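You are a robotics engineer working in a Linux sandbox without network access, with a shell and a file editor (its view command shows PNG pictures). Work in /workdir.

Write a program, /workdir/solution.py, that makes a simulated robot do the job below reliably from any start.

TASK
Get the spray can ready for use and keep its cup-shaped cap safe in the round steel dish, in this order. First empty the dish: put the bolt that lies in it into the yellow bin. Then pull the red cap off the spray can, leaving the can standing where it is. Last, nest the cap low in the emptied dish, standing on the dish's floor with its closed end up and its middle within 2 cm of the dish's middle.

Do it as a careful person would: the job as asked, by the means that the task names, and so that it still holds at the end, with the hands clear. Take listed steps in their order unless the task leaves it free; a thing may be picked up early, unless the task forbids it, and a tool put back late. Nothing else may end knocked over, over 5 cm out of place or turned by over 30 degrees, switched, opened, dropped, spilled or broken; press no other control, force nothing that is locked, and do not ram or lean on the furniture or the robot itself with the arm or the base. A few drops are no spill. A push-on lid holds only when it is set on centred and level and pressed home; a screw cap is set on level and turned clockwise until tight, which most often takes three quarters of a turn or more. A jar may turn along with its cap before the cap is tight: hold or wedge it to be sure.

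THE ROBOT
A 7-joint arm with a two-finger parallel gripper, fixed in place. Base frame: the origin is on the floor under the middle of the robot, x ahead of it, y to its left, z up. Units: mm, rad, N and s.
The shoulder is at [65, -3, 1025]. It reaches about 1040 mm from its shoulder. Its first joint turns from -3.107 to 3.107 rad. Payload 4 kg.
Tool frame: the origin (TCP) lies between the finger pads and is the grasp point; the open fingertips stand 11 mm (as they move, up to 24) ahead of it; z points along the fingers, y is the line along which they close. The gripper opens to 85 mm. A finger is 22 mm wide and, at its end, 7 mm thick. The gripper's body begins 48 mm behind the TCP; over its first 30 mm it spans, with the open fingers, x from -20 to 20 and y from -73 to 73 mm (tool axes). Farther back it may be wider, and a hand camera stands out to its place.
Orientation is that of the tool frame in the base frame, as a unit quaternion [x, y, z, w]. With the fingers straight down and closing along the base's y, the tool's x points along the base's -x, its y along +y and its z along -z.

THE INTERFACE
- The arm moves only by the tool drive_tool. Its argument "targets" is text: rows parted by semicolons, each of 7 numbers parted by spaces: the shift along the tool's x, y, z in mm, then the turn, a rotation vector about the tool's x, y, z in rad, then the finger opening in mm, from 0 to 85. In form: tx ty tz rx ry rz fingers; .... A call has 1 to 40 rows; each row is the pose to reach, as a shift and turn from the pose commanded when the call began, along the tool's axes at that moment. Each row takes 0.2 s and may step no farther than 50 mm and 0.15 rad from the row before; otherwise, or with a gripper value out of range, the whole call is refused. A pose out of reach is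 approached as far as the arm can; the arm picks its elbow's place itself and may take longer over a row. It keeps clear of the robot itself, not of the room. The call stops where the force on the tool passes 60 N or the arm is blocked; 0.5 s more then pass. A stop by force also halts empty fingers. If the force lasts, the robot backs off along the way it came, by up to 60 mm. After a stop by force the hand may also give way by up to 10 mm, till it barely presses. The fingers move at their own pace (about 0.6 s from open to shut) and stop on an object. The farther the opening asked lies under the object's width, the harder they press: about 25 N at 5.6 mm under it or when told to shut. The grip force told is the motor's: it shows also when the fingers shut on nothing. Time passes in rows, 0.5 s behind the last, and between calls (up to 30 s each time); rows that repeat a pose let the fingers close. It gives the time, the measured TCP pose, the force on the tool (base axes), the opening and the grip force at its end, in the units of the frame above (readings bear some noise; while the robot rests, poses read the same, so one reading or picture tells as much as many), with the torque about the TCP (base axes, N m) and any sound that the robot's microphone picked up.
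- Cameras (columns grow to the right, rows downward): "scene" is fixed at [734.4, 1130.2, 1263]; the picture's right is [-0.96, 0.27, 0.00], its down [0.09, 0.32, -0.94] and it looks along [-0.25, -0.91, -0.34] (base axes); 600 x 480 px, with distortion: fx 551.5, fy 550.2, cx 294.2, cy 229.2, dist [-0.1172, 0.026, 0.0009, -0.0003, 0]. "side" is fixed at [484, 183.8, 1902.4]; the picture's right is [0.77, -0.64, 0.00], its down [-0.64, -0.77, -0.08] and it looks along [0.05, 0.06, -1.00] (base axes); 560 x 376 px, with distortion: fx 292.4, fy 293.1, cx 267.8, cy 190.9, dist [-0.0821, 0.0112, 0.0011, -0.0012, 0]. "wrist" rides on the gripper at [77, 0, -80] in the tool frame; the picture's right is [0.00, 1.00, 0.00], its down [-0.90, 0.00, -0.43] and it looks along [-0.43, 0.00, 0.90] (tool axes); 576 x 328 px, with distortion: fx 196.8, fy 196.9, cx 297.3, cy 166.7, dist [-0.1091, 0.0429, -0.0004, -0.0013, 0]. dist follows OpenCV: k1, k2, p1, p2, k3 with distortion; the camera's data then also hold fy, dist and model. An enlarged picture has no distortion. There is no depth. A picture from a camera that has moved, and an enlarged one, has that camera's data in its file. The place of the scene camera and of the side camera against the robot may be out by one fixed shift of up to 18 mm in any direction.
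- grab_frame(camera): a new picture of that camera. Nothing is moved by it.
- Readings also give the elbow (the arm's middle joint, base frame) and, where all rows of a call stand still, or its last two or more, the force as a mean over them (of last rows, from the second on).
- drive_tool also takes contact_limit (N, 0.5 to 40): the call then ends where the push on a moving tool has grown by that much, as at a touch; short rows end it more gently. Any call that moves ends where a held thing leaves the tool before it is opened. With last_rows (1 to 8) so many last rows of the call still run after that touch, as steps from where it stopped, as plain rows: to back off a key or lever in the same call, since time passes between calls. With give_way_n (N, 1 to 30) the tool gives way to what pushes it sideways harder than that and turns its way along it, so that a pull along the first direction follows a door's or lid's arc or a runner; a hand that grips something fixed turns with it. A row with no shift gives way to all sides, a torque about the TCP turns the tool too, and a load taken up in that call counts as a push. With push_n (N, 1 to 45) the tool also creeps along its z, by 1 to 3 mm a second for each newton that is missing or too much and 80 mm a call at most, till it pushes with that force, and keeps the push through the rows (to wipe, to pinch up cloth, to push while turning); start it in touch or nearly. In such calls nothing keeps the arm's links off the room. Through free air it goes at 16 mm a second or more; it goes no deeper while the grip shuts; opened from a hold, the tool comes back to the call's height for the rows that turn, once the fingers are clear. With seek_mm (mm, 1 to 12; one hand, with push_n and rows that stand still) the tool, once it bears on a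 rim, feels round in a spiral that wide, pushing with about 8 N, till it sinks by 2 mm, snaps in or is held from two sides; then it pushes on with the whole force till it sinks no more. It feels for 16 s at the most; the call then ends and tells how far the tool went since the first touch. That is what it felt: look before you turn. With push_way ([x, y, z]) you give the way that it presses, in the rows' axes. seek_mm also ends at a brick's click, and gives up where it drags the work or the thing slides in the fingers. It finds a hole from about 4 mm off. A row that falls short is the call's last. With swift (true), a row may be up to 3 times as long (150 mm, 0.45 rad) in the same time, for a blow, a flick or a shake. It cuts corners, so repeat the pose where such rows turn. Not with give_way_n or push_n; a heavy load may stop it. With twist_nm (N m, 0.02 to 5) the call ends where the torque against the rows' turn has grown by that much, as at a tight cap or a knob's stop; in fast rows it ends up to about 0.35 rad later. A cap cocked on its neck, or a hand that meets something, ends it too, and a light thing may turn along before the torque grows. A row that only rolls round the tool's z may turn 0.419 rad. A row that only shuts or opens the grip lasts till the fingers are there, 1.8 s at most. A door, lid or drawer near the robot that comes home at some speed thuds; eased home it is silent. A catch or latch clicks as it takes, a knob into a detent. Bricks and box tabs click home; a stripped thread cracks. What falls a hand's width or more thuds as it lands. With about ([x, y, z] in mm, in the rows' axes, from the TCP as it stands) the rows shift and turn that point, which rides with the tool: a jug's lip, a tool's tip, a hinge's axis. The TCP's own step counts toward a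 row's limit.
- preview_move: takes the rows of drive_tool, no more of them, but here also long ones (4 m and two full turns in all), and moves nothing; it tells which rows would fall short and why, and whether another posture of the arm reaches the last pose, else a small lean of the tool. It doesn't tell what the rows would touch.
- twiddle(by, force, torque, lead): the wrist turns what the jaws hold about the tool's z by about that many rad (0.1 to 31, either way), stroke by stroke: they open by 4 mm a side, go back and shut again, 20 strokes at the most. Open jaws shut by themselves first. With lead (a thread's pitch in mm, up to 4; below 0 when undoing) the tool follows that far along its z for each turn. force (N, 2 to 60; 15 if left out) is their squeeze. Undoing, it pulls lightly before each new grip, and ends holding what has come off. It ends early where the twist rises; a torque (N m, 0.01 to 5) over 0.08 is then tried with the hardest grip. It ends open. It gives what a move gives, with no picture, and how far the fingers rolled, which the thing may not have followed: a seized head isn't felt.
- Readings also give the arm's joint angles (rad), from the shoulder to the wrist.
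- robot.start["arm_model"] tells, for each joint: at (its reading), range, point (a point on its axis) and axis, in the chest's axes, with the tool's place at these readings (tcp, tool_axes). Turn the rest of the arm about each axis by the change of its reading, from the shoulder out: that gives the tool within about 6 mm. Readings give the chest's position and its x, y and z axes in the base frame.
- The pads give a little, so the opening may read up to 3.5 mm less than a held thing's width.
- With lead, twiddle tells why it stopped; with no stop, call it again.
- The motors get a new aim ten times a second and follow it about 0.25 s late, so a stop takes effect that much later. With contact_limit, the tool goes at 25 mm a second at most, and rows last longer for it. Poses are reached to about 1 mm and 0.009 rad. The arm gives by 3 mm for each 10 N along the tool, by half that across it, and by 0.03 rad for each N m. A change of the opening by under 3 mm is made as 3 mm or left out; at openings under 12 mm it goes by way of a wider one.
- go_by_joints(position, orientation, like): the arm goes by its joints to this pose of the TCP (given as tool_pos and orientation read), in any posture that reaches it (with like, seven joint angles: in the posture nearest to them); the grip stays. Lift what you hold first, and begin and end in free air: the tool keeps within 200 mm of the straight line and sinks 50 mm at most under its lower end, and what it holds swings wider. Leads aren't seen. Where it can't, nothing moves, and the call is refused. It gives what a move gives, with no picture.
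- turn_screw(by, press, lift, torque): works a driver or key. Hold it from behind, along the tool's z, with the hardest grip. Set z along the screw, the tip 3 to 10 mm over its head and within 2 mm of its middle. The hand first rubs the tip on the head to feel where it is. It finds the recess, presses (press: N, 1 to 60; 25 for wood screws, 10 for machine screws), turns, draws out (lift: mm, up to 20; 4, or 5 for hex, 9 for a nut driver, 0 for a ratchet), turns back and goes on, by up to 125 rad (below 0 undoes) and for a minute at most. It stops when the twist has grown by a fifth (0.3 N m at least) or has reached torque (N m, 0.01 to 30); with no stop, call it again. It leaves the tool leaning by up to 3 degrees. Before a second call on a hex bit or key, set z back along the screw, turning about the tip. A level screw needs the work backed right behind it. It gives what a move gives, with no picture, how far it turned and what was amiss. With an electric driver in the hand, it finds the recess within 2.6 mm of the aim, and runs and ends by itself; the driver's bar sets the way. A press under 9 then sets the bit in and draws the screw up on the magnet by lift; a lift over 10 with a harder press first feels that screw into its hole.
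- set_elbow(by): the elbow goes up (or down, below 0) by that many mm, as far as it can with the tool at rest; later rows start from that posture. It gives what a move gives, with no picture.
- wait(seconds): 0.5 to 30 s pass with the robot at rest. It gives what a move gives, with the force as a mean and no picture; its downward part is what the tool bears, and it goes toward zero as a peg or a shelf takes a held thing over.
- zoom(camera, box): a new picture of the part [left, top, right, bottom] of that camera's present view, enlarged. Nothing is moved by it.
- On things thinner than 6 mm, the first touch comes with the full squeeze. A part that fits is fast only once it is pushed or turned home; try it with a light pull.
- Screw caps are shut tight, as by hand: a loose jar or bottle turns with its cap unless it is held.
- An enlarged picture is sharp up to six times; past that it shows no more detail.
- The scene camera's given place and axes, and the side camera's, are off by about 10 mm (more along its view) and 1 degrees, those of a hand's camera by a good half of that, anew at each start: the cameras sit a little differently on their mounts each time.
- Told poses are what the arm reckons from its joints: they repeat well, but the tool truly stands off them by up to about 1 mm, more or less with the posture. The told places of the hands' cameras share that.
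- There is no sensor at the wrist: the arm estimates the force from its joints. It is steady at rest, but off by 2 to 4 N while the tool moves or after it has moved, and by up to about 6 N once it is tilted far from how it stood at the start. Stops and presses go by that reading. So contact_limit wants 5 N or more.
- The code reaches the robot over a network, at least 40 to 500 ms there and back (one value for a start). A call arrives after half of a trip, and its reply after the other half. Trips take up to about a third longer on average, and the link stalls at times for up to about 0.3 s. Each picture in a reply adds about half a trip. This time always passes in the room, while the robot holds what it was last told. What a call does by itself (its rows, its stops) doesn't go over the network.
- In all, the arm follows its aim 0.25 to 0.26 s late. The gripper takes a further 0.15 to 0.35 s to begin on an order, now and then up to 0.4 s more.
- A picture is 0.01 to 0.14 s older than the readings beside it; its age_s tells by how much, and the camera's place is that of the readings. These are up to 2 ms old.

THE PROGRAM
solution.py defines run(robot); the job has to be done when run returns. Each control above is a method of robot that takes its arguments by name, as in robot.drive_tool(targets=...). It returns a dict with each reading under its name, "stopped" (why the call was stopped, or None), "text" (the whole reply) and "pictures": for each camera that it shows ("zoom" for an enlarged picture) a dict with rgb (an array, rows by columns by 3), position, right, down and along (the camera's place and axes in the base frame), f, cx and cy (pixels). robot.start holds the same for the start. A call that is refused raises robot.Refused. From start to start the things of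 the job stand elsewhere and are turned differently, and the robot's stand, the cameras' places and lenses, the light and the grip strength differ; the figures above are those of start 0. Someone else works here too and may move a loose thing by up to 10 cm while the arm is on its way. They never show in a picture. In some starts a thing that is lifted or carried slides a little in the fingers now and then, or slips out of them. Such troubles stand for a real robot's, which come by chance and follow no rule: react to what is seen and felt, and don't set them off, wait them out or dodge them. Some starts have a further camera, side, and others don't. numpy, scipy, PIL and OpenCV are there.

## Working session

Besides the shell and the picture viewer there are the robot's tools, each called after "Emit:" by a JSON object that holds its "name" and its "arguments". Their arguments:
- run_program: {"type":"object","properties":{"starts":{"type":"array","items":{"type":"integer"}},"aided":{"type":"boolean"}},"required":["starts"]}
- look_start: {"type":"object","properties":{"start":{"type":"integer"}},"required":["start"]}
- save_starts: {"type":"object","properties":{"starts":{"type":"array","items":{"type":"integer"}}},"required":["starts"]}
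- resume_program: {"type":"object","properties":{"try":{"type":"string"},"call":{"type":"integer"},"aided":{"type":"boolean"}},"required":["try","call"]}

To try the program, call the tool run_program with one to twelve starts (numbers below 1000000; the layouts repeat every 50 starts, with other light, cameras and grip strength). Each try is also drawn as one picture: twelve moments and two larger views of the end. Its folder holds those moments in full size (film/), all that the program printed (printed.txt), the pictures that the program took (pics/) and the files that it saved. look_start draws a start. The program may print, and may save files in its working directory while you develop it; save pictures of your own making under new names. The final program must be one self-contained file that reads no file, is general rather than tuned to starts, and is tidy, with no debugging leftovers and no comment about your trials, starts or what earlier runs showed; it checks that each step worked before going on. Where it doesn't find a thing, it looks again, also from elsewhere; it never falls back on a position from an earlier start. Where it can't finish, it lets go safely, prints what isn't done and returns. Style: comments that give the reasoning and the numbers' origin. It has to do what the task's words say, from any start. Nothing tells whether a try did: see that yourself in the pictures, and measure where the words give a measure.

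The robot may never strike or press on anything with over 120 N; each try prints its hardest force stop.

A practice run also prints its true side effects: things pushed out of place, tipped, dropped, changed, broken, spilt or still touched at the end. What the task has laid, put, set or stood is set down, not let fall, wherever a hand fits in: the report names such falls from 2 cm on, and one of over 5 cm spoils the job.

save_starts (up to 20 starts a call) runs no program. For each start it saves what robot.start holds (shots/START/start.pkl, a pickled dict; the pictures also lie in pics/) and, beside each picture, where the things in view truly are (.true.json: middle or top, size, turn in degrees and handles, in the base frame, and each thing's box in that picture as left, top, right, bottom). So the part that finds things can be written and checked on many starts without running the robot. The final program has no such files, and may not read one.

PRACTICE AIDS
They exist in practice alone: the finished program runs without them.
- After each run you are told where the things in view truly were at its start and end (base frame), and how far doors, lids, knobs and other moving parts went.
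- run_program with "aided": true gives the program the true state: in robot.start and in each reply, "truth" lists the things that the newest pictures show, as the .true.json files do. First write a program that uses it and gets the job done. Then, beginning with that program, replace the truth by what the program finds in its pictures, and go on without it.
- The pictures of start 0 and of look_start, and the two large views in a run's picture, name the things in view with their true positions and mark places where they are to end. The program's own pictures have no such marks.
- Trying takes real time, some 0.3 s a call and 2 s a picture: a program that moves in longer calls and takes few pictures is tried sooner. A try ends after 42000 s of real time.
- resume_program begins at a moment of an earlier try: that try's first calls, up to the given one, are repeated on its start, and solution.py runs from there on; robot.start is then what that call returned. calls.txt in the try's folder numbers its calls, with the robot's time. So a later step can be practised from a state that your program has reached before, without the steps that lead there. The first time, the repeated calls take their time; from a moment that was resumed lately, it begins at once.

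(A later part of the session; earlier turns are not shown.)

```bash
cd /workdir; cat > summ.py <<'E'
import pickle,json,glob,sys,os
import numpy as np
for i in sorted(int(x) for x in os.listdir('shots')):
    s=pickle.load(open(f'shots/{i}/start.pkl','rb'))
    th={}
    for f in glob.glob(f'shots/{i}/pics/*.true.json'):
        for t in json.load(open(f))['things']: th[t['name']]=t
    print(i,list(s['pictures']),s['tool_pos'],s['orientation'],'chest',s['chest position'],s['chest axes'][0], 'scene',s['pictures']['scene']['position'], s['pictures']['scene']['rgb'].shape,s['pictures']['wrist']['rgb'].shape,s['pictures']['wrist']['f'])
    for n,t in th.items(): print('     ',n,t.get('centre',t.get('top')),t['size'],t['yaw'],t.get('tilt'),t.get('foot_top_z'))
E
python3 summ.py
```

```text
0 ['scene', 'wrist', 'side'] [258.5, 274.0, 1190.9] [0.0, 1.0, 0.001, 0.002] chest [-0.1, -0.0, 1024.8] [1.0, -0.0002, 0.0] scene [ 734.4 1130.2 1263. ] (480, 600, 3) (328, 576, 3) 196.8
      bolt [585.0, 250.0, 803.0] [58.0, 20.0, 17.0] -90.0 0 [794.0, 811.0]
      parts bin [567.0, 26.0, 842.0] [150.0, 235.0, 125.0] 123.0 0 [780.0, 905.0]
      penetrating oil can [620.0, 684.0, 861.0] [66.0, 66.0, 162.0] -120.0 0 [780.0, 941.0]
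      lid [620.0, 684.0, 933.0] [66.0, 66.0, 46.0] -120.0 0 [910.0, 956.0]
      parts dish [585.0, 250.0, 794.0] [94.0, 94.0] -90.0 None None
1 ['scene', 'wrist', 'side'] [185.7, 326.8, 1186.1] [-0.001, 1.0, 0.0, 0.0] chest [-0.0, 0.1, 1024.8] [1.0, 0.0, 0.0] scene [ 562.   773.8 1270.7] (480, 600, 3) (328, 576, 3) 196.8
      bolt [535.0, 150.0, 803.0] [58.0, 20.0, 17.0] -90.0 0 [794.0, 811.0]
      parts bin [462.0, -274.0, 842.0] [150.0, 235.0, 125.0] 1.0 0 [780.0, 905.0]
      penetrating oil can [466.0, 323.0, 861.0] [66.0, 66.0, 162.0] 41.0 0 [780.0, 941.0]
      lid [466.0, 323.0, 933.0] [66.0, 66.0, 46.0] 41.0 0 [910.0, 956.0]
      parts dish [535.0, 150.0, 794.0] [94.0, 94.0] -90.0 None None
2 ['scene', 'wrist', 'side'] [286.4, 244.5, 1192.4] [0.004, 1.0, 0.0, 0.0] chest [-0.1, 0.1, 1024.7] [1.0, -0.0002, 0.0] scene [ 668.5 1095.2 1244.9] (480, 600, 3) (328, 576, 3) 196.8
      bolt [585.0, 200.0, 803.0] [58.0, 20.0, 17.0] -90.0 0 [794.0, 811.0]
      parts bin [621.0, -24.0, 842.0] [150.0, 235.0, 125.0] -179.0 0 [780.0, 905.0]
      penetrating oil can [604.0, 631.0, 861.0] [66.0, 66.0, 162.0] -163.0 0 [780.0, 941.0]
      lid [604.0, 631.0, 933.0] [66.0, 66.0, 46.0] -163.0 0 [910.0, 956.0]
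      parts dish [585.0, 200.0, 794.0] [94.0, 94.0] -90.0 None None
3 ['scene', 'wrist', 'side'] [292.6, 354.6, 1096.0] [0.001, 1.0, 0.0, 0.0] chest [-0.2, -0.0, 1024.9] [1.0, -0.0002, 0.0] scene [ 534.6  979.7 1336.9] (480, 600, 3) (328, 576, 3) 196.8
      bolt [535.0, 150.0, 803.0] [58.0, 20.0, 17.0] -90.0 0 [794.0, 811.0]
      parts bin [500.0, -91.0, 842.0] [150.0, 235.0, 125.0] 98.0 0 [780.0, 905.0]
      penetrating oil can [511.0, 511.0, 861.0] [66.0, 66.0, 162.0] 131.0 0 [780.0, 941.0]
      lid [511.0, 511.0, 933.0] [66.0, 66.0, 46.0] 131.0 0 [910.0, 956.0]
      parts dish [535.0, 150.0, 794.0] [94.0, 94.0] -90.0 None None
      steel parts dish [535.0, 150.0, 801.0] [150.0, 146.0, 42.0] -90.0 0 [780.0, 822.0]
4 ['scene', 'wrist', 'side'] [450.9, -87.7, 1126.0] [-0.001, 1.0, 0.0, -0.001] chest [-0.0, 0.3, 1024.7] [1.0, 0.0, 0.0] scene [1060.2  574.2 1276.2] (480, 600, 3) (328, 576, 3) 196.8
      bolt [585.0, 200.0, 803.0] [58.0, 20.0, 17.0] -90.0 0 [794.0, 811.0]
      parts bin [567.0, -165.0, 842.0] [150.0, 235.0, 125.0] 30.0 0 [780.0, 905.0]
      penetrating oil can [613.0, 336.0, 861.0] [66.0, 66.0, 162.0] 2.0 0 [780.0, 941.0]
      lid [613.0, 336.0, 933.0] [66.0, 66.0, 46.0] 2.0 0 [910.0, 956.0]
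      parts dish [585.0, 200.0, 794.0] [94.0, 94.0] -90.0 None None
5 ['scene', 'wrist', 'side'] [101.9, 361.3, 1096.4] [-0.001, 1.0, 0.001, 0.001] chest [0.1, -0.1, 1024.7] [1.0, -0.0002, 0.0] scene [1161.3  470.5 1275.8] (480, 600, 3) (328, 576, 3) 196.8
      bolt [485.0, 200.0, 803.0] [58.0, 20.0, 17.0] -90.0 0 [794.0, 811.0]
      parts bin [450.0, -66.0, 842.0] [150.0, 235.0, 125.0] -141.0 0 [780.0, 905.0]
      penetrating oil can [426.0, 566.0, 861.0] [66.0, 66.0, 162.0] -36.0 0 [780.0, 941.0]
      lid [426.0, 566.0, 933.0] [66.0, 66.0, 46.0] -36.0 0 [910.0, 956.0]
      parts dish [485.0, 200.0, 794.0] [94.0, 94.0] -90.0 None None
6 ['scene', 'wrist', 'side'] [383.2, 254.4, 1126.0] [0.0, 1.0, 0.0, 0.0] chest [-0.1, 0.0, 1024.7] [1.0, -0.0002, 0.0] scene [ 864.   961.1 1223. ] (480, 600, 3) (328, 576, 3) 196.8
      bolt [585.0, 200.0, 803.0] [58.0, 20.0, 17.0] -90.0 0 [794.0, 811.0]
      parts bin [556.0, -214.0, 842.0] [150.0, 235.0, 125.0] -13.0 0 [780.0, 905.0]
      penetrating oil can [670.0, 552.0, 861.0] [66.0, 66.0, 162.0] 108.0 0 [780.0, 941.0]
      lid [670.0, 552.0, 933.0] [66.0, 66.0, 46.0] 108.0 0 [910.0, 956.0]
      parts dish [585.0, 200.0, 794.0] [94.0, 94.0] -90.0 None None
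      steel parts dish [585.0, 200.0, 801.0] [150.0, 146.0, 42.0] -90.0 0 [780.0, 822.0]
7 ['scene', 'wrist', 'side'] [367.0, 80.1, 1149.3] [0.001, 1.0, -0.001, -0.001] chest [0.2, -0.0, 1025.1] [1.0, -0.0002, 0.0] scene [ 895.6  940.8 1236.2] (480, 600, 3) (328, 576, 3) 196.8
      bolt [535.0, 250.0, 803.0] [58.0, 20.0, 17.0] -90.0 0 [794.0, 811.0]
      parts bin [517.0, -150.0, 842.0] [150.0, 235.0, 125.0] -121.0 0 [780.0, 905.0]
      penetrating oil can [483.0, 561.0, 861.0] [66.0, 66.0, 162.0] 154.0 0 [780.0, 941.0]
      lid [483.0, 561.0, 933.0] [66.0, 66.0, 46.0] 154.0 0 [910.0, 956.0]
      parts dish [535.0, 250.0, 794.0] [94.0, 94.0] -90.0 None None
      steel parts dish [535.0, 250.0, 801.0] [150.0, 146.0, 42.0] -90.0 0 [780.0, 822.0]
8 ['scene', 'wrist', 'side'] [338.6, 163.3, 1199.2] [0.0, 1.0, 0.0, -0.001] chest [-0.1, 0.1, 1024.9] [1.0, 0.0, 0.0] scene [  26.5  775.3 1237.7] (480, 600, 3) (328, 576, 3) 196.8
      bolt [535.0, 150.0, 803.0] [58.0, 20.0, 17.0] -90.0 0 [794.0, 811.0]
      parts bin [490.0, -258.0, 842.0] [150.0, 235.0, 125.0] 88.0 0 [780.0, 905.0]
      penetrating oil can [435.0, 371.0, 861.0] [66.0, 66.0, 162.0] 149.0 0 [780.0, 941.0]
      lid [435.0, 371.0, 933.0] [66.0, 66.0, 46.0] 149.0 0 [910.0, 956.0]
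      parts dish [535.0, 150.0, 794.0] [94.0, 94.0] -90.0 None None
9 ['scene', 'wrist', 'side'] [399.0, 228.0, 1133.0] [0.0, 1.0, 0.0, 0.0] chest [0.0, 0.3, 1024.7] [1.0, -0.0002, 0.0] scene [ 147.5  841.7 1359.4] (480, 600, 3) (328, 576, 3) 196.8
      bolt [535.0, 150.0, 803.0] [58.0, 20.0, 17.0] -90.0 0 [794.0, 811.0]
      parts bin [493.0, -266.0, 842.0] [150.0, 235.0, 125.0] -17.0 0 [780.0, 905.0]
      penetrating oil can [483.0, 449.0, 861.0] [66.0, 66.0, 162.0] -56.0 0 [780.0, 941.0]
      lid [483.0, 449.0, 933.0] [66.0, 66.0, 46.0] -56.0 0 [910.0, 956.0]
      parts dish [535.0, 150.0, 794.0] [94.0, 94.0] -90.0 None None
      steel parts dish [535.0, 150.0, 801.0] [150.0, 146.0, 42.0] -90.0 0 [780.0, 822.0]
10 ['scene', 'wrist', 'side'] [341.0, 160.6, 1162.3] [0.001, 1.0, 0.001, -0.001] chest [0.0, -0.0, 1024.8] [1.0, -0.0002, 0.0] scene [ 632.4 1006.4 1202.3] (480, 600, 3) (328, 576, 3) 196.8
      bolt [535.0, 200.0, 803.0] [58.0, 20.0, 17.0] -90.0 0 [794.0, 811.0]
      parts bin [522.0, -173.0, 842.0] [150.0, 235.0, 125.0] -145.0 0 [780.0, 905.0]
      penetrating oil can [529.0, 543.0, 861.0] [66.0, 66.0, 162.0] -2.0 0 [780.0, 941.0]
      lid [529.0, 543.0, 933.0] [66.0, 66.0, 46.0] -2.0 0 [910.0, 956.0]
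      parts dish [535.0, 200.0, 794.0] [94.0, 94.0] -90.0 None None
      steel parts dish [535.0, 200.0, 801.0] [150.0, 146.0, 42.0] -90.0 0 [780.0, 822.0]
11 ['scene', 'wrist', 'side'] [364.8, -95.4, 1163.5] [0.0, 1.0, 0.0, 0.001] chest [-0.2, 0.1, 1024.9] [1.0, -0.0002, 0.0] scene [-152.   516.3 1304.9] (480, 600, 3) (328, 576, 3) 196.8
      bolt [535.0, 250.0, 803.0] [58.0, 20.0, 17.0] -90.0 0 [794.0, 811.0]
      parts bin [573.0, -44.0, 842.0] [150.0, 235.0, 125.0] -5.0 0 [780.0, 905.0]
      penetrating oil can [548.0, 414.0, 861.0] [66.0, 66.0, 162.0] 30.0 0 [780.0, 941.0]
      lid [548.0, 414.0, 933.0] [66.0, 66.0, 46.0] 30.0 0 [910.0, 956.0]
      parts dish [535.0, 250.0, 794.0] [94.0, 94.0] -90.0 None None
12 ['scene', 'wrist', 'side'] [460.0, 6.0, 1096.3] [0.0, 1.0, 0.0, 0.001] chest [-0.0, 0.0, 1024.7] [1.0, -0.0002, 0.0] scene [ 692.1  962.6 1182.6] (480, 600, 3) (328, 576, 3) 196.8
      bolt [485.0, 200.0, 803.0] [58.0, 20.0, 17.0] -90.0 0 [794.0, 811.0]
      parts bin [478.0, -120.0, 842.0] [150.0, 235.0, 125.0] 89.0 0 [780.0, 905.0]
      penetrating oil can [480.0, 498.0, 861.0] [66.0, 66.0, 162.0] -9.0 0 [780.0, 941.0]
      lid [480.0, 498.0, 933.0] [66.0, 66.0, 46.0] -9.0 0 [910.0, 956.0]
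      parts dish [485.0, 200.0, 794.0] [94.0, 94.0] -90.0 None None
      steel parts dish [485.0, 200.0, 801.0] [150.0, 146.0, 42.0] -90.0 0 [780.0, 822.0]
13 ['scene', 'wrist', 'side'] [219.6, 305.4, 1137.8] [0.0, 1.0, 0.0, 0.0] chest [0.1, 0.1, 1024.8] [1.0, -0.0002, 0.0] scene [1602.5  412.8 1517.1] (480, 600, 3) (328, 576, 3) 196.8
      bolt [535.0, 200.0, 803.0] [58.0, 20.0, 17.0] -90.0 0 [794.0, 811.0]
      parts bin [557.0, -228.0, 842.0] [150.0, 235.0, 125.0] -162.0 0 [780.0, 905.0]
      penetrating oil can [626.0, 531.0, 861.0] [66.0, 66.0, 162.0] -45.0 0 [780.0, 941.0]
      lid [626.0, 531.0, 933.0] [66.0, 66.0, 46.0] -45.0 0 [910.0, 956.0]
      parts dish [535.0, 200.0, 794.0] [94.0, 94.0] -90.0 None None
14 ['scene', 'wrist', 'side'] [307.2, 290.2, 1125.7] [0.0, 1.0, 0.0, 0.0] chest [0.0, 0.0, 1024.7] [1.0, 0.0, 0.0] scene [ 107.8  763.9 1313.2] (480, 600, 3) (328, 576, 3) 196.8
      bolt [485.0, 200.0, 803.0] [58.0, 20.0, 17.0] -90.0 0 [794.0, 811.0]
      parts bin [528.0, -57.0, 842.0] [150.0, 235.0, 125.0] 9.0 0 [780.0, 905.0]
      penetrating oil can [441.0, 355.0, 861.0] [66.0, 66.0, 162.0] -12.0 0 [780.0, 941.0]
      lid [441.0, 355.0, 933.0] [66.0, 66.0, 46.0] -12.0 0 [910.0, 956.0]
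      parts dish [485.0, 200.0, 794.0] [94.0, 94.0] -90.0 None None
      steel parts dish [485.0, 200.0, 801.0] [150.0, 146.0, 42.0] -90.0 0 [780.0, 822.0]
15 ['scene', 'wrist', 'side'] [376.2, 18.1, 1182.3] [0.001, 1.0, 0.0, 0.001] chest [0.1, -0.0, 1024.9] [1.0, -0.0002, 0.0] scene [ 892.3 1281.8 1536.1] (480, 600, 3) (328, 576, 3) 196.8
      bolt [535.0, 200.0, 803.0] [58.0, 20.0, 17.0] -90.0 0 [794.0, 811.0]
      parts bin [567.0, -282.0, 842.0] [150.0, 235.0, 125.0] -5.0 0 [780.0, 905.0]
      penetrating oil can [508.0, 618.0, 861.0] [66.0, 66.0, 162.0] 97.0 0 [780.0, 941.0]
      lid [508.0, 618.0, 933.0] [66.0, 66.0, 46.0] 97.0 0 [910.0, 956.0]
      parts dish [535.0, 200.0, 794.0] [94.0, 94.0] -90.0 None None
16 ['scene', 'wrist', 'side'] [159.4, 341.0, 1153.5] [0.001, 1.0, 0.001, -0.001] chest [-0.0, 0.1, 1024.7] [1.0, -0.0002, 0.0] scene [1535.4  588.5 1555.3] (480, 600, 3) (328, 576, 3) 196.8
      bolt [535.0, 200.0, 803.0] [58.0, 20.0, 17.0] -90.0 0 [794.0, 811.0]
      parts bin [516.0, -317.0, 842.0] [150.0, 235.0, 125.0] 102.0 0 [780.0, 905.0]
      penetrating oil can [575.0, 588.0, 861.0] [66.0, 66.0, 162.0] 72.0 0 [780.0, 941.0]
      lid [575.0, 588.0, 933.0] [66.0, 66.0, 46.0] 72.0 0 [910.0, 956.0]
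      parts dish [535.0, 200.0, 794.0] [94.0, 94.0] -90.0 None None
17 ['scene', 'wrist', 'side'] [374.1, -35.6, 1159.9] [0.0, 1.0, 0.001, 0.0] chest [-0.0, 0.2, 1024.9] [1.0, 0.0, 0.0] scene [  60.7  788.8 1347. ] (480, 600, 3) (328, 576, 3) 196.8
      bolt [485.0, 200.0, 803.0] [58.0, 20.0, 17.0] -90.0 0 [794.0, 811.0]
      parts bin [451.0, -134.0, 842.0] [150.0, 235.0, 125.0] 40.0 0 [780.0, 905.0]
      penetrating oil can [505.0, 426.0, 861.0] [66.0, 66.0, 162.0] -76.0 0 [780.0, 941.0]
      lid [505.0, 426.0, 933.0] [66.0, 66.0, 46.0] -76.0 0 [910.0, 956.0]
      parts dish [485.0, 200.0, 794.0] [94.0, 94.0] -90.0 None None
18 ['scene', 'wrist', 'side'] [117.4, 357.2, 1096.7] [0.0, 1.0, 0.0, 0.001] chest [-0.2, -0.0, 1024.8] [1.0, -0.0002, 0.0] scene [1203.  -185.2 1373.3] (480, 600, 3) (328, 576, 3) 196.8
      bolt [535.0, 250.0, 803.0] [58.0, 20.0, 17.0] -90.0 0 [794.0, 811.0]
      parts bin [532.0, -215.0, 842.0] [150.0, 235.0, 125.0] 92.0 0 [780.0, 905.0]
      penetrating oil can [595.0, 624.0, 861.0] [66.0, 66.0, 162.0] 171.0 0 [780.0, 941.0]
      lid [595.0, 624.0, 933.0] [66.0, 66.0, 46.0] 171.0 0 [910.0, 956.0]
      parts dish [535.0, 250.0, 794.0] [94.0, 94.0] -90.0 None None
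19 ['scene', 'wrist', 'side'] [268.0, 263.6, 1182.9] [0.0, 1.0, 0.0, 0.0] chest [0.0, -0.1, 1024.9] [1.0, -0.0002, 0.0] scene [ 403.1 1085.8 1195.8] (480, 600, 3) (328, 576, 3) 196.8
      bolt [535.0, 200.0, 803.0] [58.0, 20.0, 17.0] -90.0 0 [794.0, 811.0]
      parts bin [498.0, -251.0, 842.0] [150.0, 235.0, 125.0] -20.0 0 [780.0, 905.0]
      penetrating oil can [482.0, 607.0, 861.0] [66.0, 66.0, 162.0] 97.0 0 [780.0, 941.0]
      lid [482.0, 607.0, 933.0] [66.0, 66.0, 46.0] 97.0 0 [910.0, 956.0]
      parts dish [535.0, 200.0, 794.0] [94.0, 94.0] -90.0 None None
20 ['scene', 'wrist', 'side'] [319.1, 199.2, 1183.6] [0.0, 1.0, 0.0, 0.0] chest [-0.2, -0.1, 1024.8] [1.0, -0.0002, 0.0] scene [ 647.7  906.4 1169.3] (480, 600, 3) (328, 576, 3) 196.8
      bolt [585.0, 250.0, 803.0] [58.0, 20.0, 17.0] -90.0 0 [794.0, 811.0]
      parts bin [583.0, 27.0, 842.0] [150.0, 235.0, 125.0] 162.0 0 [780.0, 905.0]
      penetrating oil can [660.0, 401.0, 861.0] [66.0, 66.0, 162.0] 130.0 0 [780.0, 941.0]
      lid [660.0, 401.0, 933.0] [66.0, 66.0, 46.0] 130.0 0 [910.0, 956.0]
      parts dish [585.0, 250.0, 794.0] [94.0, 94.0] -90.0 None None
21 ['scene', 'wrist', 'side'] [190.4, 324.2, 1198.9] [0.0, 1.0, 0.0, 0.0] chest [-0.1, -0.0, 1024.8] [1.0, 0.0, 0.0] scene [ 972.8  674.4 1262.9] (480, 600, 3) (328, 576, 3) 196.8
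      bolt [585.0, 200.0, 803.0] [58.0, 20.0, 17.0] -90.0 0 [794.0, 811.0]
      parts bin [547.0, -307.0, 842.0] [150.0, 235.0, 125.0] -151.0 0 [780.0, 905.0]
      penetrating oil can [620.0, 361.0, 861.0] [66.0, 66.0, 162.0] -70.0 0 [780.0, 941.0]
      lid [620.0, 361.0, 933.0] [66.0, 66.0, 46.0] -70.0 0 [910.0, 956.0]
      parts dish [585.0, 200.0, 794.0] [94.0, 94.0] -90.0 None None
22 ['scene', 'wrist', 'side'] [364.5, -89.6, 1176.3] [0.001, 1.0, 0.001, -0.003] chest [0.1, 0.2, 1024.8] [1.0, -0.0002, 0.0] scene [ -99.6  598.9 1335.1] (480, 600, 3) (328, 576, 3) 196.8
      bolt [585.0, 250.0, 803.0] [58.0, 20.0, 17.0] -90.0 0 [794.0, 811.0]
      parts bin [551.0, -226.0, 842.0] [150.0, 235.0, 125.0] 62.0 0 [780.0, 905.0]
      penetrating oil can [610.0, 418.0, 861.0] [66.0, 66.0, 162.0] -14.0 0 [780.0, 941.0]
      lid [610.0, 418.0, 933.0] [66.0, 66.0, 46.0] -14.0 0 [910.0, 956.0]
      parts dish [585.0, 250.0, 794.0] [94.0, 94.0] -90.0 None None
23 ['scene', 'wrist', 'side'] [400.0, 187.7, 1152.1] [0.0, 1.0, 0.0, 0.0] chest [-0.0, 0.0, 1024.9] [1.0, -0.0002, 0.0] scene [ 565.5  986.6 1166.9] (480, 600, 3) (328, 576, 3) 196.8
      bolt [485.0, 250.0, 803.0] [58.0, 20.0, 17.0] -90.0 0 [794.0, 811.0]
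      parts bin [480.0, -113.0, 842.0] [150.0, 235.0, 125.0] -158.0 0 [780.0, 905.0]
      penetrating oil can [414.0, 502.0, 861.0] [66.0, 66.0, 162.0] -77.0 0 [780.0, 941.0]
      lid [414.0, 502.0, 933.0] [66.0, 66.0, 46.0] -77.0 0 [910.0, 956.0]
      parts dish [485.0, 250.0, 794.0] [94.0, 94.0] -90.0 None None
      steel parts dish [485.0, 250.0, 801.0] [150.0, 146.0, 42.0] -90.0 0 [780.0, 822.0]
24 ['scene', 'wrist', 'side'] [250.4, 280.6, 1146.8] [0.0, 1.0, 0.0, -0.001] chest [0.1, 0.1, 1024.8] [1.0, -0.0002, 0.0] scene [1166.7  246.9 1314.5] (480, 600, 3) (328, 576, 3) 196.8
      bolt [535.0, 200.0, 803.0] [58.0, 20.0, 17.0] -90.0 0 [794.0, 811.0]
      parts bin [521.0, -18.0, 842.0] [150.0, 235.0, 125.0] -63.0 0 [780.0, 905.0]
      penetrating oil can [619.0, 371.0, 861.0] [66.0, 66.0, 162.0] -56.0 0 [780.0, 941.0]
      lid [619.0, 371.0, 933.0] [66.0, 66.0, 46.0] -56.0 0 [910.0, 956.0]
      parts dish [535.0, 200.0, 794.0] [94.0, 94.0] -90.0 None None
25 ['scene', 'wrist', 'side'] [339.5, 162.9, 1158.5] [0.0, 1.0, 0.0, 0.0] chest [-0.1, -0.2, 1024.6] [1.0, 0.0, 0.0] scene [1219.6  342.5 1284. ] (480, 600, 3) (328, 576, 3) 196.8
      bolt [535.0, 150.0, 803.0] [58.0, 20.0, 17.0] -90.0 0 [794.0, 811.0]
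      parts bin [468.0, -163.0, 842.0] [150.0, 235.0, 125.0] -179.0 0 [780.0, 905.0]
      penetrating oil can [520.0, 483.0, 861.0] [66.0, 66.0, 162.0] 41.0 0 [780.0, 941.0]
      lid [520.0, 483.0, 933.0] [66.0, 66.0, 46.0] 41.0 0 [910.0, 956.0]
      parts dish [535.0, 150.0, 794.0] [94.0, 94.0] -90.0 None None
      steel parts dish [535.0, 150.0, 801.0] [150.0, 146.0, 42.0] -90.0 0 [780.0, 822.0]
26 ['scene', 'wrist', 'side'] [154.4, 343.1, 1096.2] [0.001, 1.0, 0.0, 0.0] chest [0.0, -0.1, 1024.9] [1.0, -0.0002, 0.0] scene [ -68.6  922.7 1354.1] (480, 600, 3) (328, 576, 3) 196.8
      bolt [585.0, 250.0, 803.0] [58.0, 20.0, 17.0] -90.0 0 [794.0, 811.0]
      parts bin [609.0, -110.0, 842.0] [150.0, 235.0, 125.0] 165.0 0 [780.0, 905.0]
      penetrating oil can [579.0, 586.0, 861.0] [66.0, 66.0, 162.0] -57.0 0 [780.0, 941.0]
      lid [579.0, 586.0, 933.0] [66.0, 66.0, 46.0] -57.0 0 [910.0, 956.0]
      parts dish [585.0, 250.0, 794.0] [94.0, 94.0] -90.0 None None
27 ['scene', 'wrist', 'side'] [186.7, 326.6, 1096.6] [0.0, 1.0, -0.001, 0.001] chest [0.2, 0.1, 1024.8] [1.0, -0.0002, 0.0] scene [ 758.3  933.1 1284.3] (480, 600, 3) (328, 576, 3) 196.8
      bolt [535.0, 150.0, 803.0] [58.0, 20.0, 17.0] -90.0 0 [794.0, 811.0]
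      parts bin [513.0, -250.0, 842.0] [150.0, 235.0, 125.0] -123.0 0 [780.0, 905.0]
      penetrating oil can [643.0, 512.0, 861.0] [66.0, 66.0, 162.0] 114.0 0 [780.0, 941.0]
      lid [643.0, 512.0, 933.0] [66.0, 66.0, 46.0] 114.0 0 [910.0, 956.0]
      parts dish [535.0, 150.0, 794.0] [94.0, 94.0] -90.0 None None
28 ['scene', 'wrist', 'side'] [373.5, 43.2, 1156.6] [0.001, 1.0, 0.0, 0.0] chest [-0.1, 0.1, 1024.9] [1.0, -0.0002, 0.0] scene [ -55.1  574.6 1287. ] (480, 600, 3) (328, 576, 3) 196.8
      bolt [535.0, 150.0, 803.0] [58.0, 20.0, 17.0] -90.0 0 [794.0, 811.0]
      parts bin [522.0, -339.0, 842.0] [150.0, 235.0, 125.0] 172.0 0 [780.0, 905.0]
      penetrating oil can [632.0, 320.0, 861.0] [66.0, 66.0, 162.0] -165.0 0 [780.0, 941.0]
      lid [632.0, 320.0, 933.0] [66.0, 66.0, 46.0] -165.0 0 [910.0, 956.0]
      parts dish [535.0, 150.0, 794.0] [94.0, 94.0] -90.0 None None
      steel parts dish [535.0, 150.0, 801.0] [150.0, 146.0, 42.0] -90.0 0 [780.0, 822.0]
29 ['scene', 'wrist', 'side'] [459.6, -13.6, 1095.9] [0.001, 1.0, 0.0, 0.0] chest [-0.0, 0.1, 1024.7] [1.0, -0.0002, 0.0] scene [ 477.8  960.8 1320.7] (480, 600, 3) (328, 576, 3) 196.8
      bolt [535.0, 200.0, 803.0] [58.0, 20.0, 17.0] -90.0 0 [794.0, 811.0]
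      parts bin [506.0, -230.0, 842.0] [150.0, 235.0, 125.0] -139.0 0 [780.0, 905.0]
      penetrating oil can [636.0, 519.0, 861.0] [66.0, 66.0, 162.0] -83.0 0 [780.0, 941.0]
      lid [636.0, 519.0, 933.0] [66.0, 66.0, 46.0] -83.0 0 [910.0, 956.0]
      parts dish [535.0, 200.0, 794.0] [94.0, 94.0] -90.0 None None
      steel parts dish [535.0, 200.0, 801.0] [150.0, 146.0, 42.0] -90.0 0 [780.0, 822.0]
30 ['scene', 'wrist', 'side'] [429.5, -164.7, 1132.2] [0.0, 1.0, 0.0, 0.0] chest [0.1, 0.1, 1024.7] [1.0, 0.0, 0.0] scene [ 975.2  733.7 1272.8] (480, 600, 3) (328, 576, 3) 196.8
      bolt [585.0, 200.0, 803.0] [58.0, 20.0, 17.0] -90.0 0 [794.0, 811.0]
      parts bin [623.0, -140.0, 842.0] [150.0, 235.0, 125.0] -174.0 0 [780.0, 905.0]
      penetrating oil can [525.0, 395.0, 861.0] [66.0, 66.0, 162.0] -141.0 0 [780.0, 941.0]
      lid [525.0, 395.0, 933.0] [66.0, 66.0, 46.0] -141.0 0 [910.0, 956.0]
      parts dish [585.0, 200.0, 794.0] [94.0, 94.0] -90.0 None None
31 ['scene', 'wrist', 'side'] [158.5, 341.2, 1203.4] [0.001, 1.0, 0.0, 0.0] chest [0.0, -0.1, 1024.8] [1.0, -0.0002, 0.0] scene [-102.   969.1 1266.9] (480, 600, 3) (328, 576, 3) 196.8
      bolt [535.0, 200.0, 803.0] [58.0, 20.0, 17.0] -90.0 0 [794.0, 811.0]
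      parts bin [489.0, -282.0, 842.0] [150.0, 235.0, 125.0] 169.0 0 [780.0, 905.0]
      penetrating oil can [443.0, 618.0, 861.0] [66.0, 66.0, 162.0] -163.0 0 [780.0, 941.0]
      lid [443.0, 618.0, 933.0] [66.0, 66.0, 46.0] -163.0 0 [910.0, 956.0]
      parts dish [535.0, 200.0, 794.0] [94.0, 94.0] -90.0 None None
32 ['scene', 'wrist', 'side'] [388.2, 246.4, 1145.4] [0.0, 1.0, -0.001, 0.0] chest [-0.1, 0.3, 1024.8] [1.0, -0.0002, 0.0] scene [ -11.2 1115.2 1362.8] (480, 600, 3) (328, 576, 3) 196.8
      bolt [585.0, 200.0, 803.0] [58.0, 20.0, 17.0] -90.0 0 [794.0, 811.0]
      parts bin [576.0, -203.0, 842.0] [150.0, 235.0, 125.0] -121.0 0 [780.0, 905.0]
      penetrating oil can [659.0, 440.0, 861.0] [66.0, 66.0, 162.0] 174.0 0 [780.0, 941.0]
      lid [659.0, 440.0, 933.0] [66.0, 66.0, 46.0] 174.0 0 [910.0, 956.0]
      parts dish [585.0, 200.0, 794.0] [94.0, 94.0] -90.0 None None
      steel parts dish [585.0, 200.0, 801.0] [150.0, 146.0, 42.0] -90.0 0 [780.0, 822.0]
33 ['scene', 'wrist', 'side'] [274.0, 258.2, 1190.3] [0.001, 1.0, 0.0, 0.0] chest [0.1, 0.2, 1024.9] [1.0, -0.0002, 0.0] scene [  10.5  786.1 1294.2] (480, 600, 3) (328, 576, 3) 196.8
      bolt [535.0, 200.0, 803.0] [58.0, 20.0, 17.0] -90.0 0 [794.0, 811.0]
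      parts bin [501.0, -107.0, 842.0] [150.0, 235.0, 125.0] -144.0 0 [780.0, 905.0]
      penetrating oil can [533.0, 452.0, 861.0] [66.0, 66.0, 162.0] 114.0 0 [780.0, 941.0]
      lid [533.0, 452.0, 933.0] [66.0, 66.0, 46.0] 114.0 0 [910.0, 956.0]
      parts dish [535.0, 200.0, 794.0] [94.0, 94.0] -90.0 None None
34 ['scene', 'wrist', 'side'] [192.9, 322.7, 1188.8] [-0.001, 1.0, 0.0, 0.0] chest [0.1, -0.1, 1024.7] [1.0, 0.0, 0.0] scene [ 909.3  788.  1155.4] (480, 600, 3) (328, 576, 3) 196.8
      bolt [485.0, 200.0, 803.0] [58.0, 20.0, 17.0] -90.0 0 [794.0, 811.0]
      parts bin [468.0, -274.0, 842.0] [150.0, 235.0, 125.0] -3.0 0 [780.0, 905.0]
      penetrating oil can [574.0, 453.0, 861.0] [66.0, 66.0, 162.0] 156.0 0 [780.0, 941.0]
      lid [574.0, 453.0, 933.0] [66.0, 66.0, 46.0] 156.0 0 [910.0, 956.0]
      parts dish [485.0, 200.0, 794.0] [94.0, 94.0] -90.0 None None
35 ['scene', 'wrist', 'side'] [376.6, 9.0, 1151.2] [-0.001, 1.0, -0.003, 0.0] chest [0.1, 0.1, 1024.7] [1.0, -0.0002, 0.0] scene [-154.6  646.1 1226.6] (480, 600, 3) (328, 576, 3) 196.8
      bolt [485.0, 200.0, 803.0] [58.0, 20.0, 17.0] -90.0 0 [794.0, 811.0]
      parts bin [476.0, -111.0, 842.0] [150.0, 235.0, 125.0] -109.0 0 [780.0, 905.0]
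      penetrating oil can [443.0, 389.0, 861.0] [66.0, 66.0, 162.0] -88.0 0 [780.0, 941.0]
      lid [443.0, 389.0, 933.0] [66.0, 66.0, 46.0] -88.0 0 [910.0, 956.0]
      parts dish [485.0, 200.0, 794.0] [94.0, 94.0] -90.0 None None
      steel parts dish [485.0, 200.0, 801.0] [150.0, 146.0, 42.0] -90.0 0 [780.0, 822.0]
36 ['scene', 'wrist', 'side'] [262.2, 269.5, 1154.5] [0.0, 1.0, 0.0, 0.0] chest [0.0, -0.0, 1024.9] [1.0, -0.0002, 0.0] scene [ -55.4 1014.1 1241.7] (480, 600, 3) (328, 576, 3) 196.8
      bolt [535.0, 250.0, 803.0] [58.0, 20.0, 17.0] -90.0 0 [794.0, 811.0]
      parts bin [496.0, -3.0, 842.0] [150.0, 235.0, 125.0] 106.0 0 [780.0, 905.0]
      penetrating oil can [435.0, 679.0, 861.0] [66.0, 66.0, 162.0] 50.0 0 [780.0, 941.0]
      lid [435.0, 679.0, 933.0] [66.0, 66.0, 46.0] 50.0 0 [910.0, 956.0]
      parts dish [535.0, 250.0, 794.0] [94.0, 94.0] -90.0 None None
37 ['scene', 'wrist', 'side'] [424.5, 176.9, 1190.3] [0.001, 1.0, 0.0, 0.0] chest [-0.0, 0.2, 1024.8] [1.0, -0.0002, 0.0] scene [ 893.4  960.2 1334.5] (480, 600, 3) (328, 576, 3) 196.8
      bolt [485.0, 200.0, 803.0] [58.0, 20.0, 17.0] -90.0 0 [794.0, 811.0]
      parts bin [450.0, -147.0, 842.0] [150.0, 235.0, 125.0] -42.0 0 [780.0, 905.0]
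      penetrating oil can [613.0, 605.0, 861.0] [66.0, 66.0, 162.0] 133.0 0 [780.0, 942.0]
      lid [613.0, 605.0, 933.0] [66.0, 66.0, 46.0] 133.0 0 [910.0, 956.0]
      parts dish [485.0, 200.0, 794.0] [94.0, 94.0] -90.0 None None
      steel parts dish [485.0, 200.0, 801.0] [150.0, 146.0, 42.0] -90.0 0 [780.0, 822.0]
38 ['scene', 'wrist', 'side'] [281.2, 250.1, 1200.4] [0.0, 1.0, 0.0, 0.0] chest [0.0, 0.0, 1024.9] [1.0, 0.0, 0.0] scene [ 176.3  903.7 1292.1] (480, 600, 3) (328, 576, 3) 196.8
      bolt [485.0, 150.0, 803.0] [58.0, 20.0, 17.0] -90.0 0 [794.0, 811.0]
      parts bin [438.0, -136.0, 842.0] [150.0, 235.0, 125.0] 165.0 0 [780.0, 905.0]
      penetrating oil can [563.0, 462.0, 861.0] [66.0, 66.0, 162.0] 39.0 0 [780.0, 941.0]
      lid [563.0, 462.0, 933.0] [66.0, 66.0, 46.0] 39.0 0 [910.0, 956.0]
      parts dish [485.0, 150.0, 794.0] [94.0, 94.0] -90.0 None None
39 ['scene', 'wrist', 'side'] [430.4, 170.1, 1096.2] [0.0, 1.0, 0.0, 0.0] chest [-0.1, 0.1, 1024.8] [1.0, -0.0002, 0.0] scene [-162.   770.5 1278.1] (480, 600, 3) (328, 576, 3) 196.8
      bolt [585.0, 200.0, 803.0] [58.0, 20.0, 17.0] -90.0 0 [794.0, 811.0]
      parts bin [572.0, -247.0, 842.0] [150.0, 235.0, 125.0] -16.0 0 [780.0, 905.0]
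      penetrating oil can [504.0, 558.0, 861.0] [66.0, 66.0, 162.0] 68.0 0 [780.0, 941.0]
      lid [504.0, 558.0, 933.0] [66.0, 66.0, 46.0] 68.0 0 [910.0, 956.0]
      parts dish [585.0, 200.0, 794.0] [94.0, 94.0] -90.0 None None
      steel parts dish [585.0, 200.0, 801.0] [150.0, 146.0, 42.0] -90.0 0 [780.0, 822.0]
```

```bash
cd /workdir; mkdir -p v; cat > mont.py <<'E'
import sys,cv2,numpy as np
def mont(files,out,cols,scale=1.0,labels=None):
    ims=[cv2.imread(f) if isinstance(f,str) else f for f in files]
    ims=[cv2.resize(i,None,fx=scale,fy=scale,interpolation=cv2.INTER_AREA if scale<1 else cv2.INTER_CUBIC) if scale!=1 else i.copy() for i in ims]
    h=max(i.shape[0] for i in ims);w=max(i.shape[1] for i in ims)
    rows=(len(ims)+cols-1)//cols
    M=np.zeros((rows*h,cols*w,3),np.uint8)
    for k,i in enumerate(ims):
        if labels: cv2.putText(i,str(labels[k]),(4,16),0,0.5,(0,255,0),1)
        M[k//cols*h:k//cols*h+i.shape[0],k%cols*w:k%cols*w+i.shape[1]]=i
    cv2.imwrite(out,M)
if __name__=='__main__':
    mont(sys.argv[4:],sys.argv[1],int(sys.argv[2]),float(sys.argv[3]),[f.split('/')[-1] for f in sys.argv[4:]])
E
python3 -c "
from mont import mont
mont([f'shots/{i}/pics/000_scene.png' for i in range(1,13)],'v/a.png',4,0.75,list(range(1,13)))
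mont([f'shots/{i}/pics/000_wrist.png' for i in range(1,13)],'v/b.png',3,1,list(range(1,13)))
mont([f'shots/{i}/pics/000_side.png' for i in range(1,13)],'v/c.png',3,1,list(range(1,13)))
"
```

```text
(no output)
```

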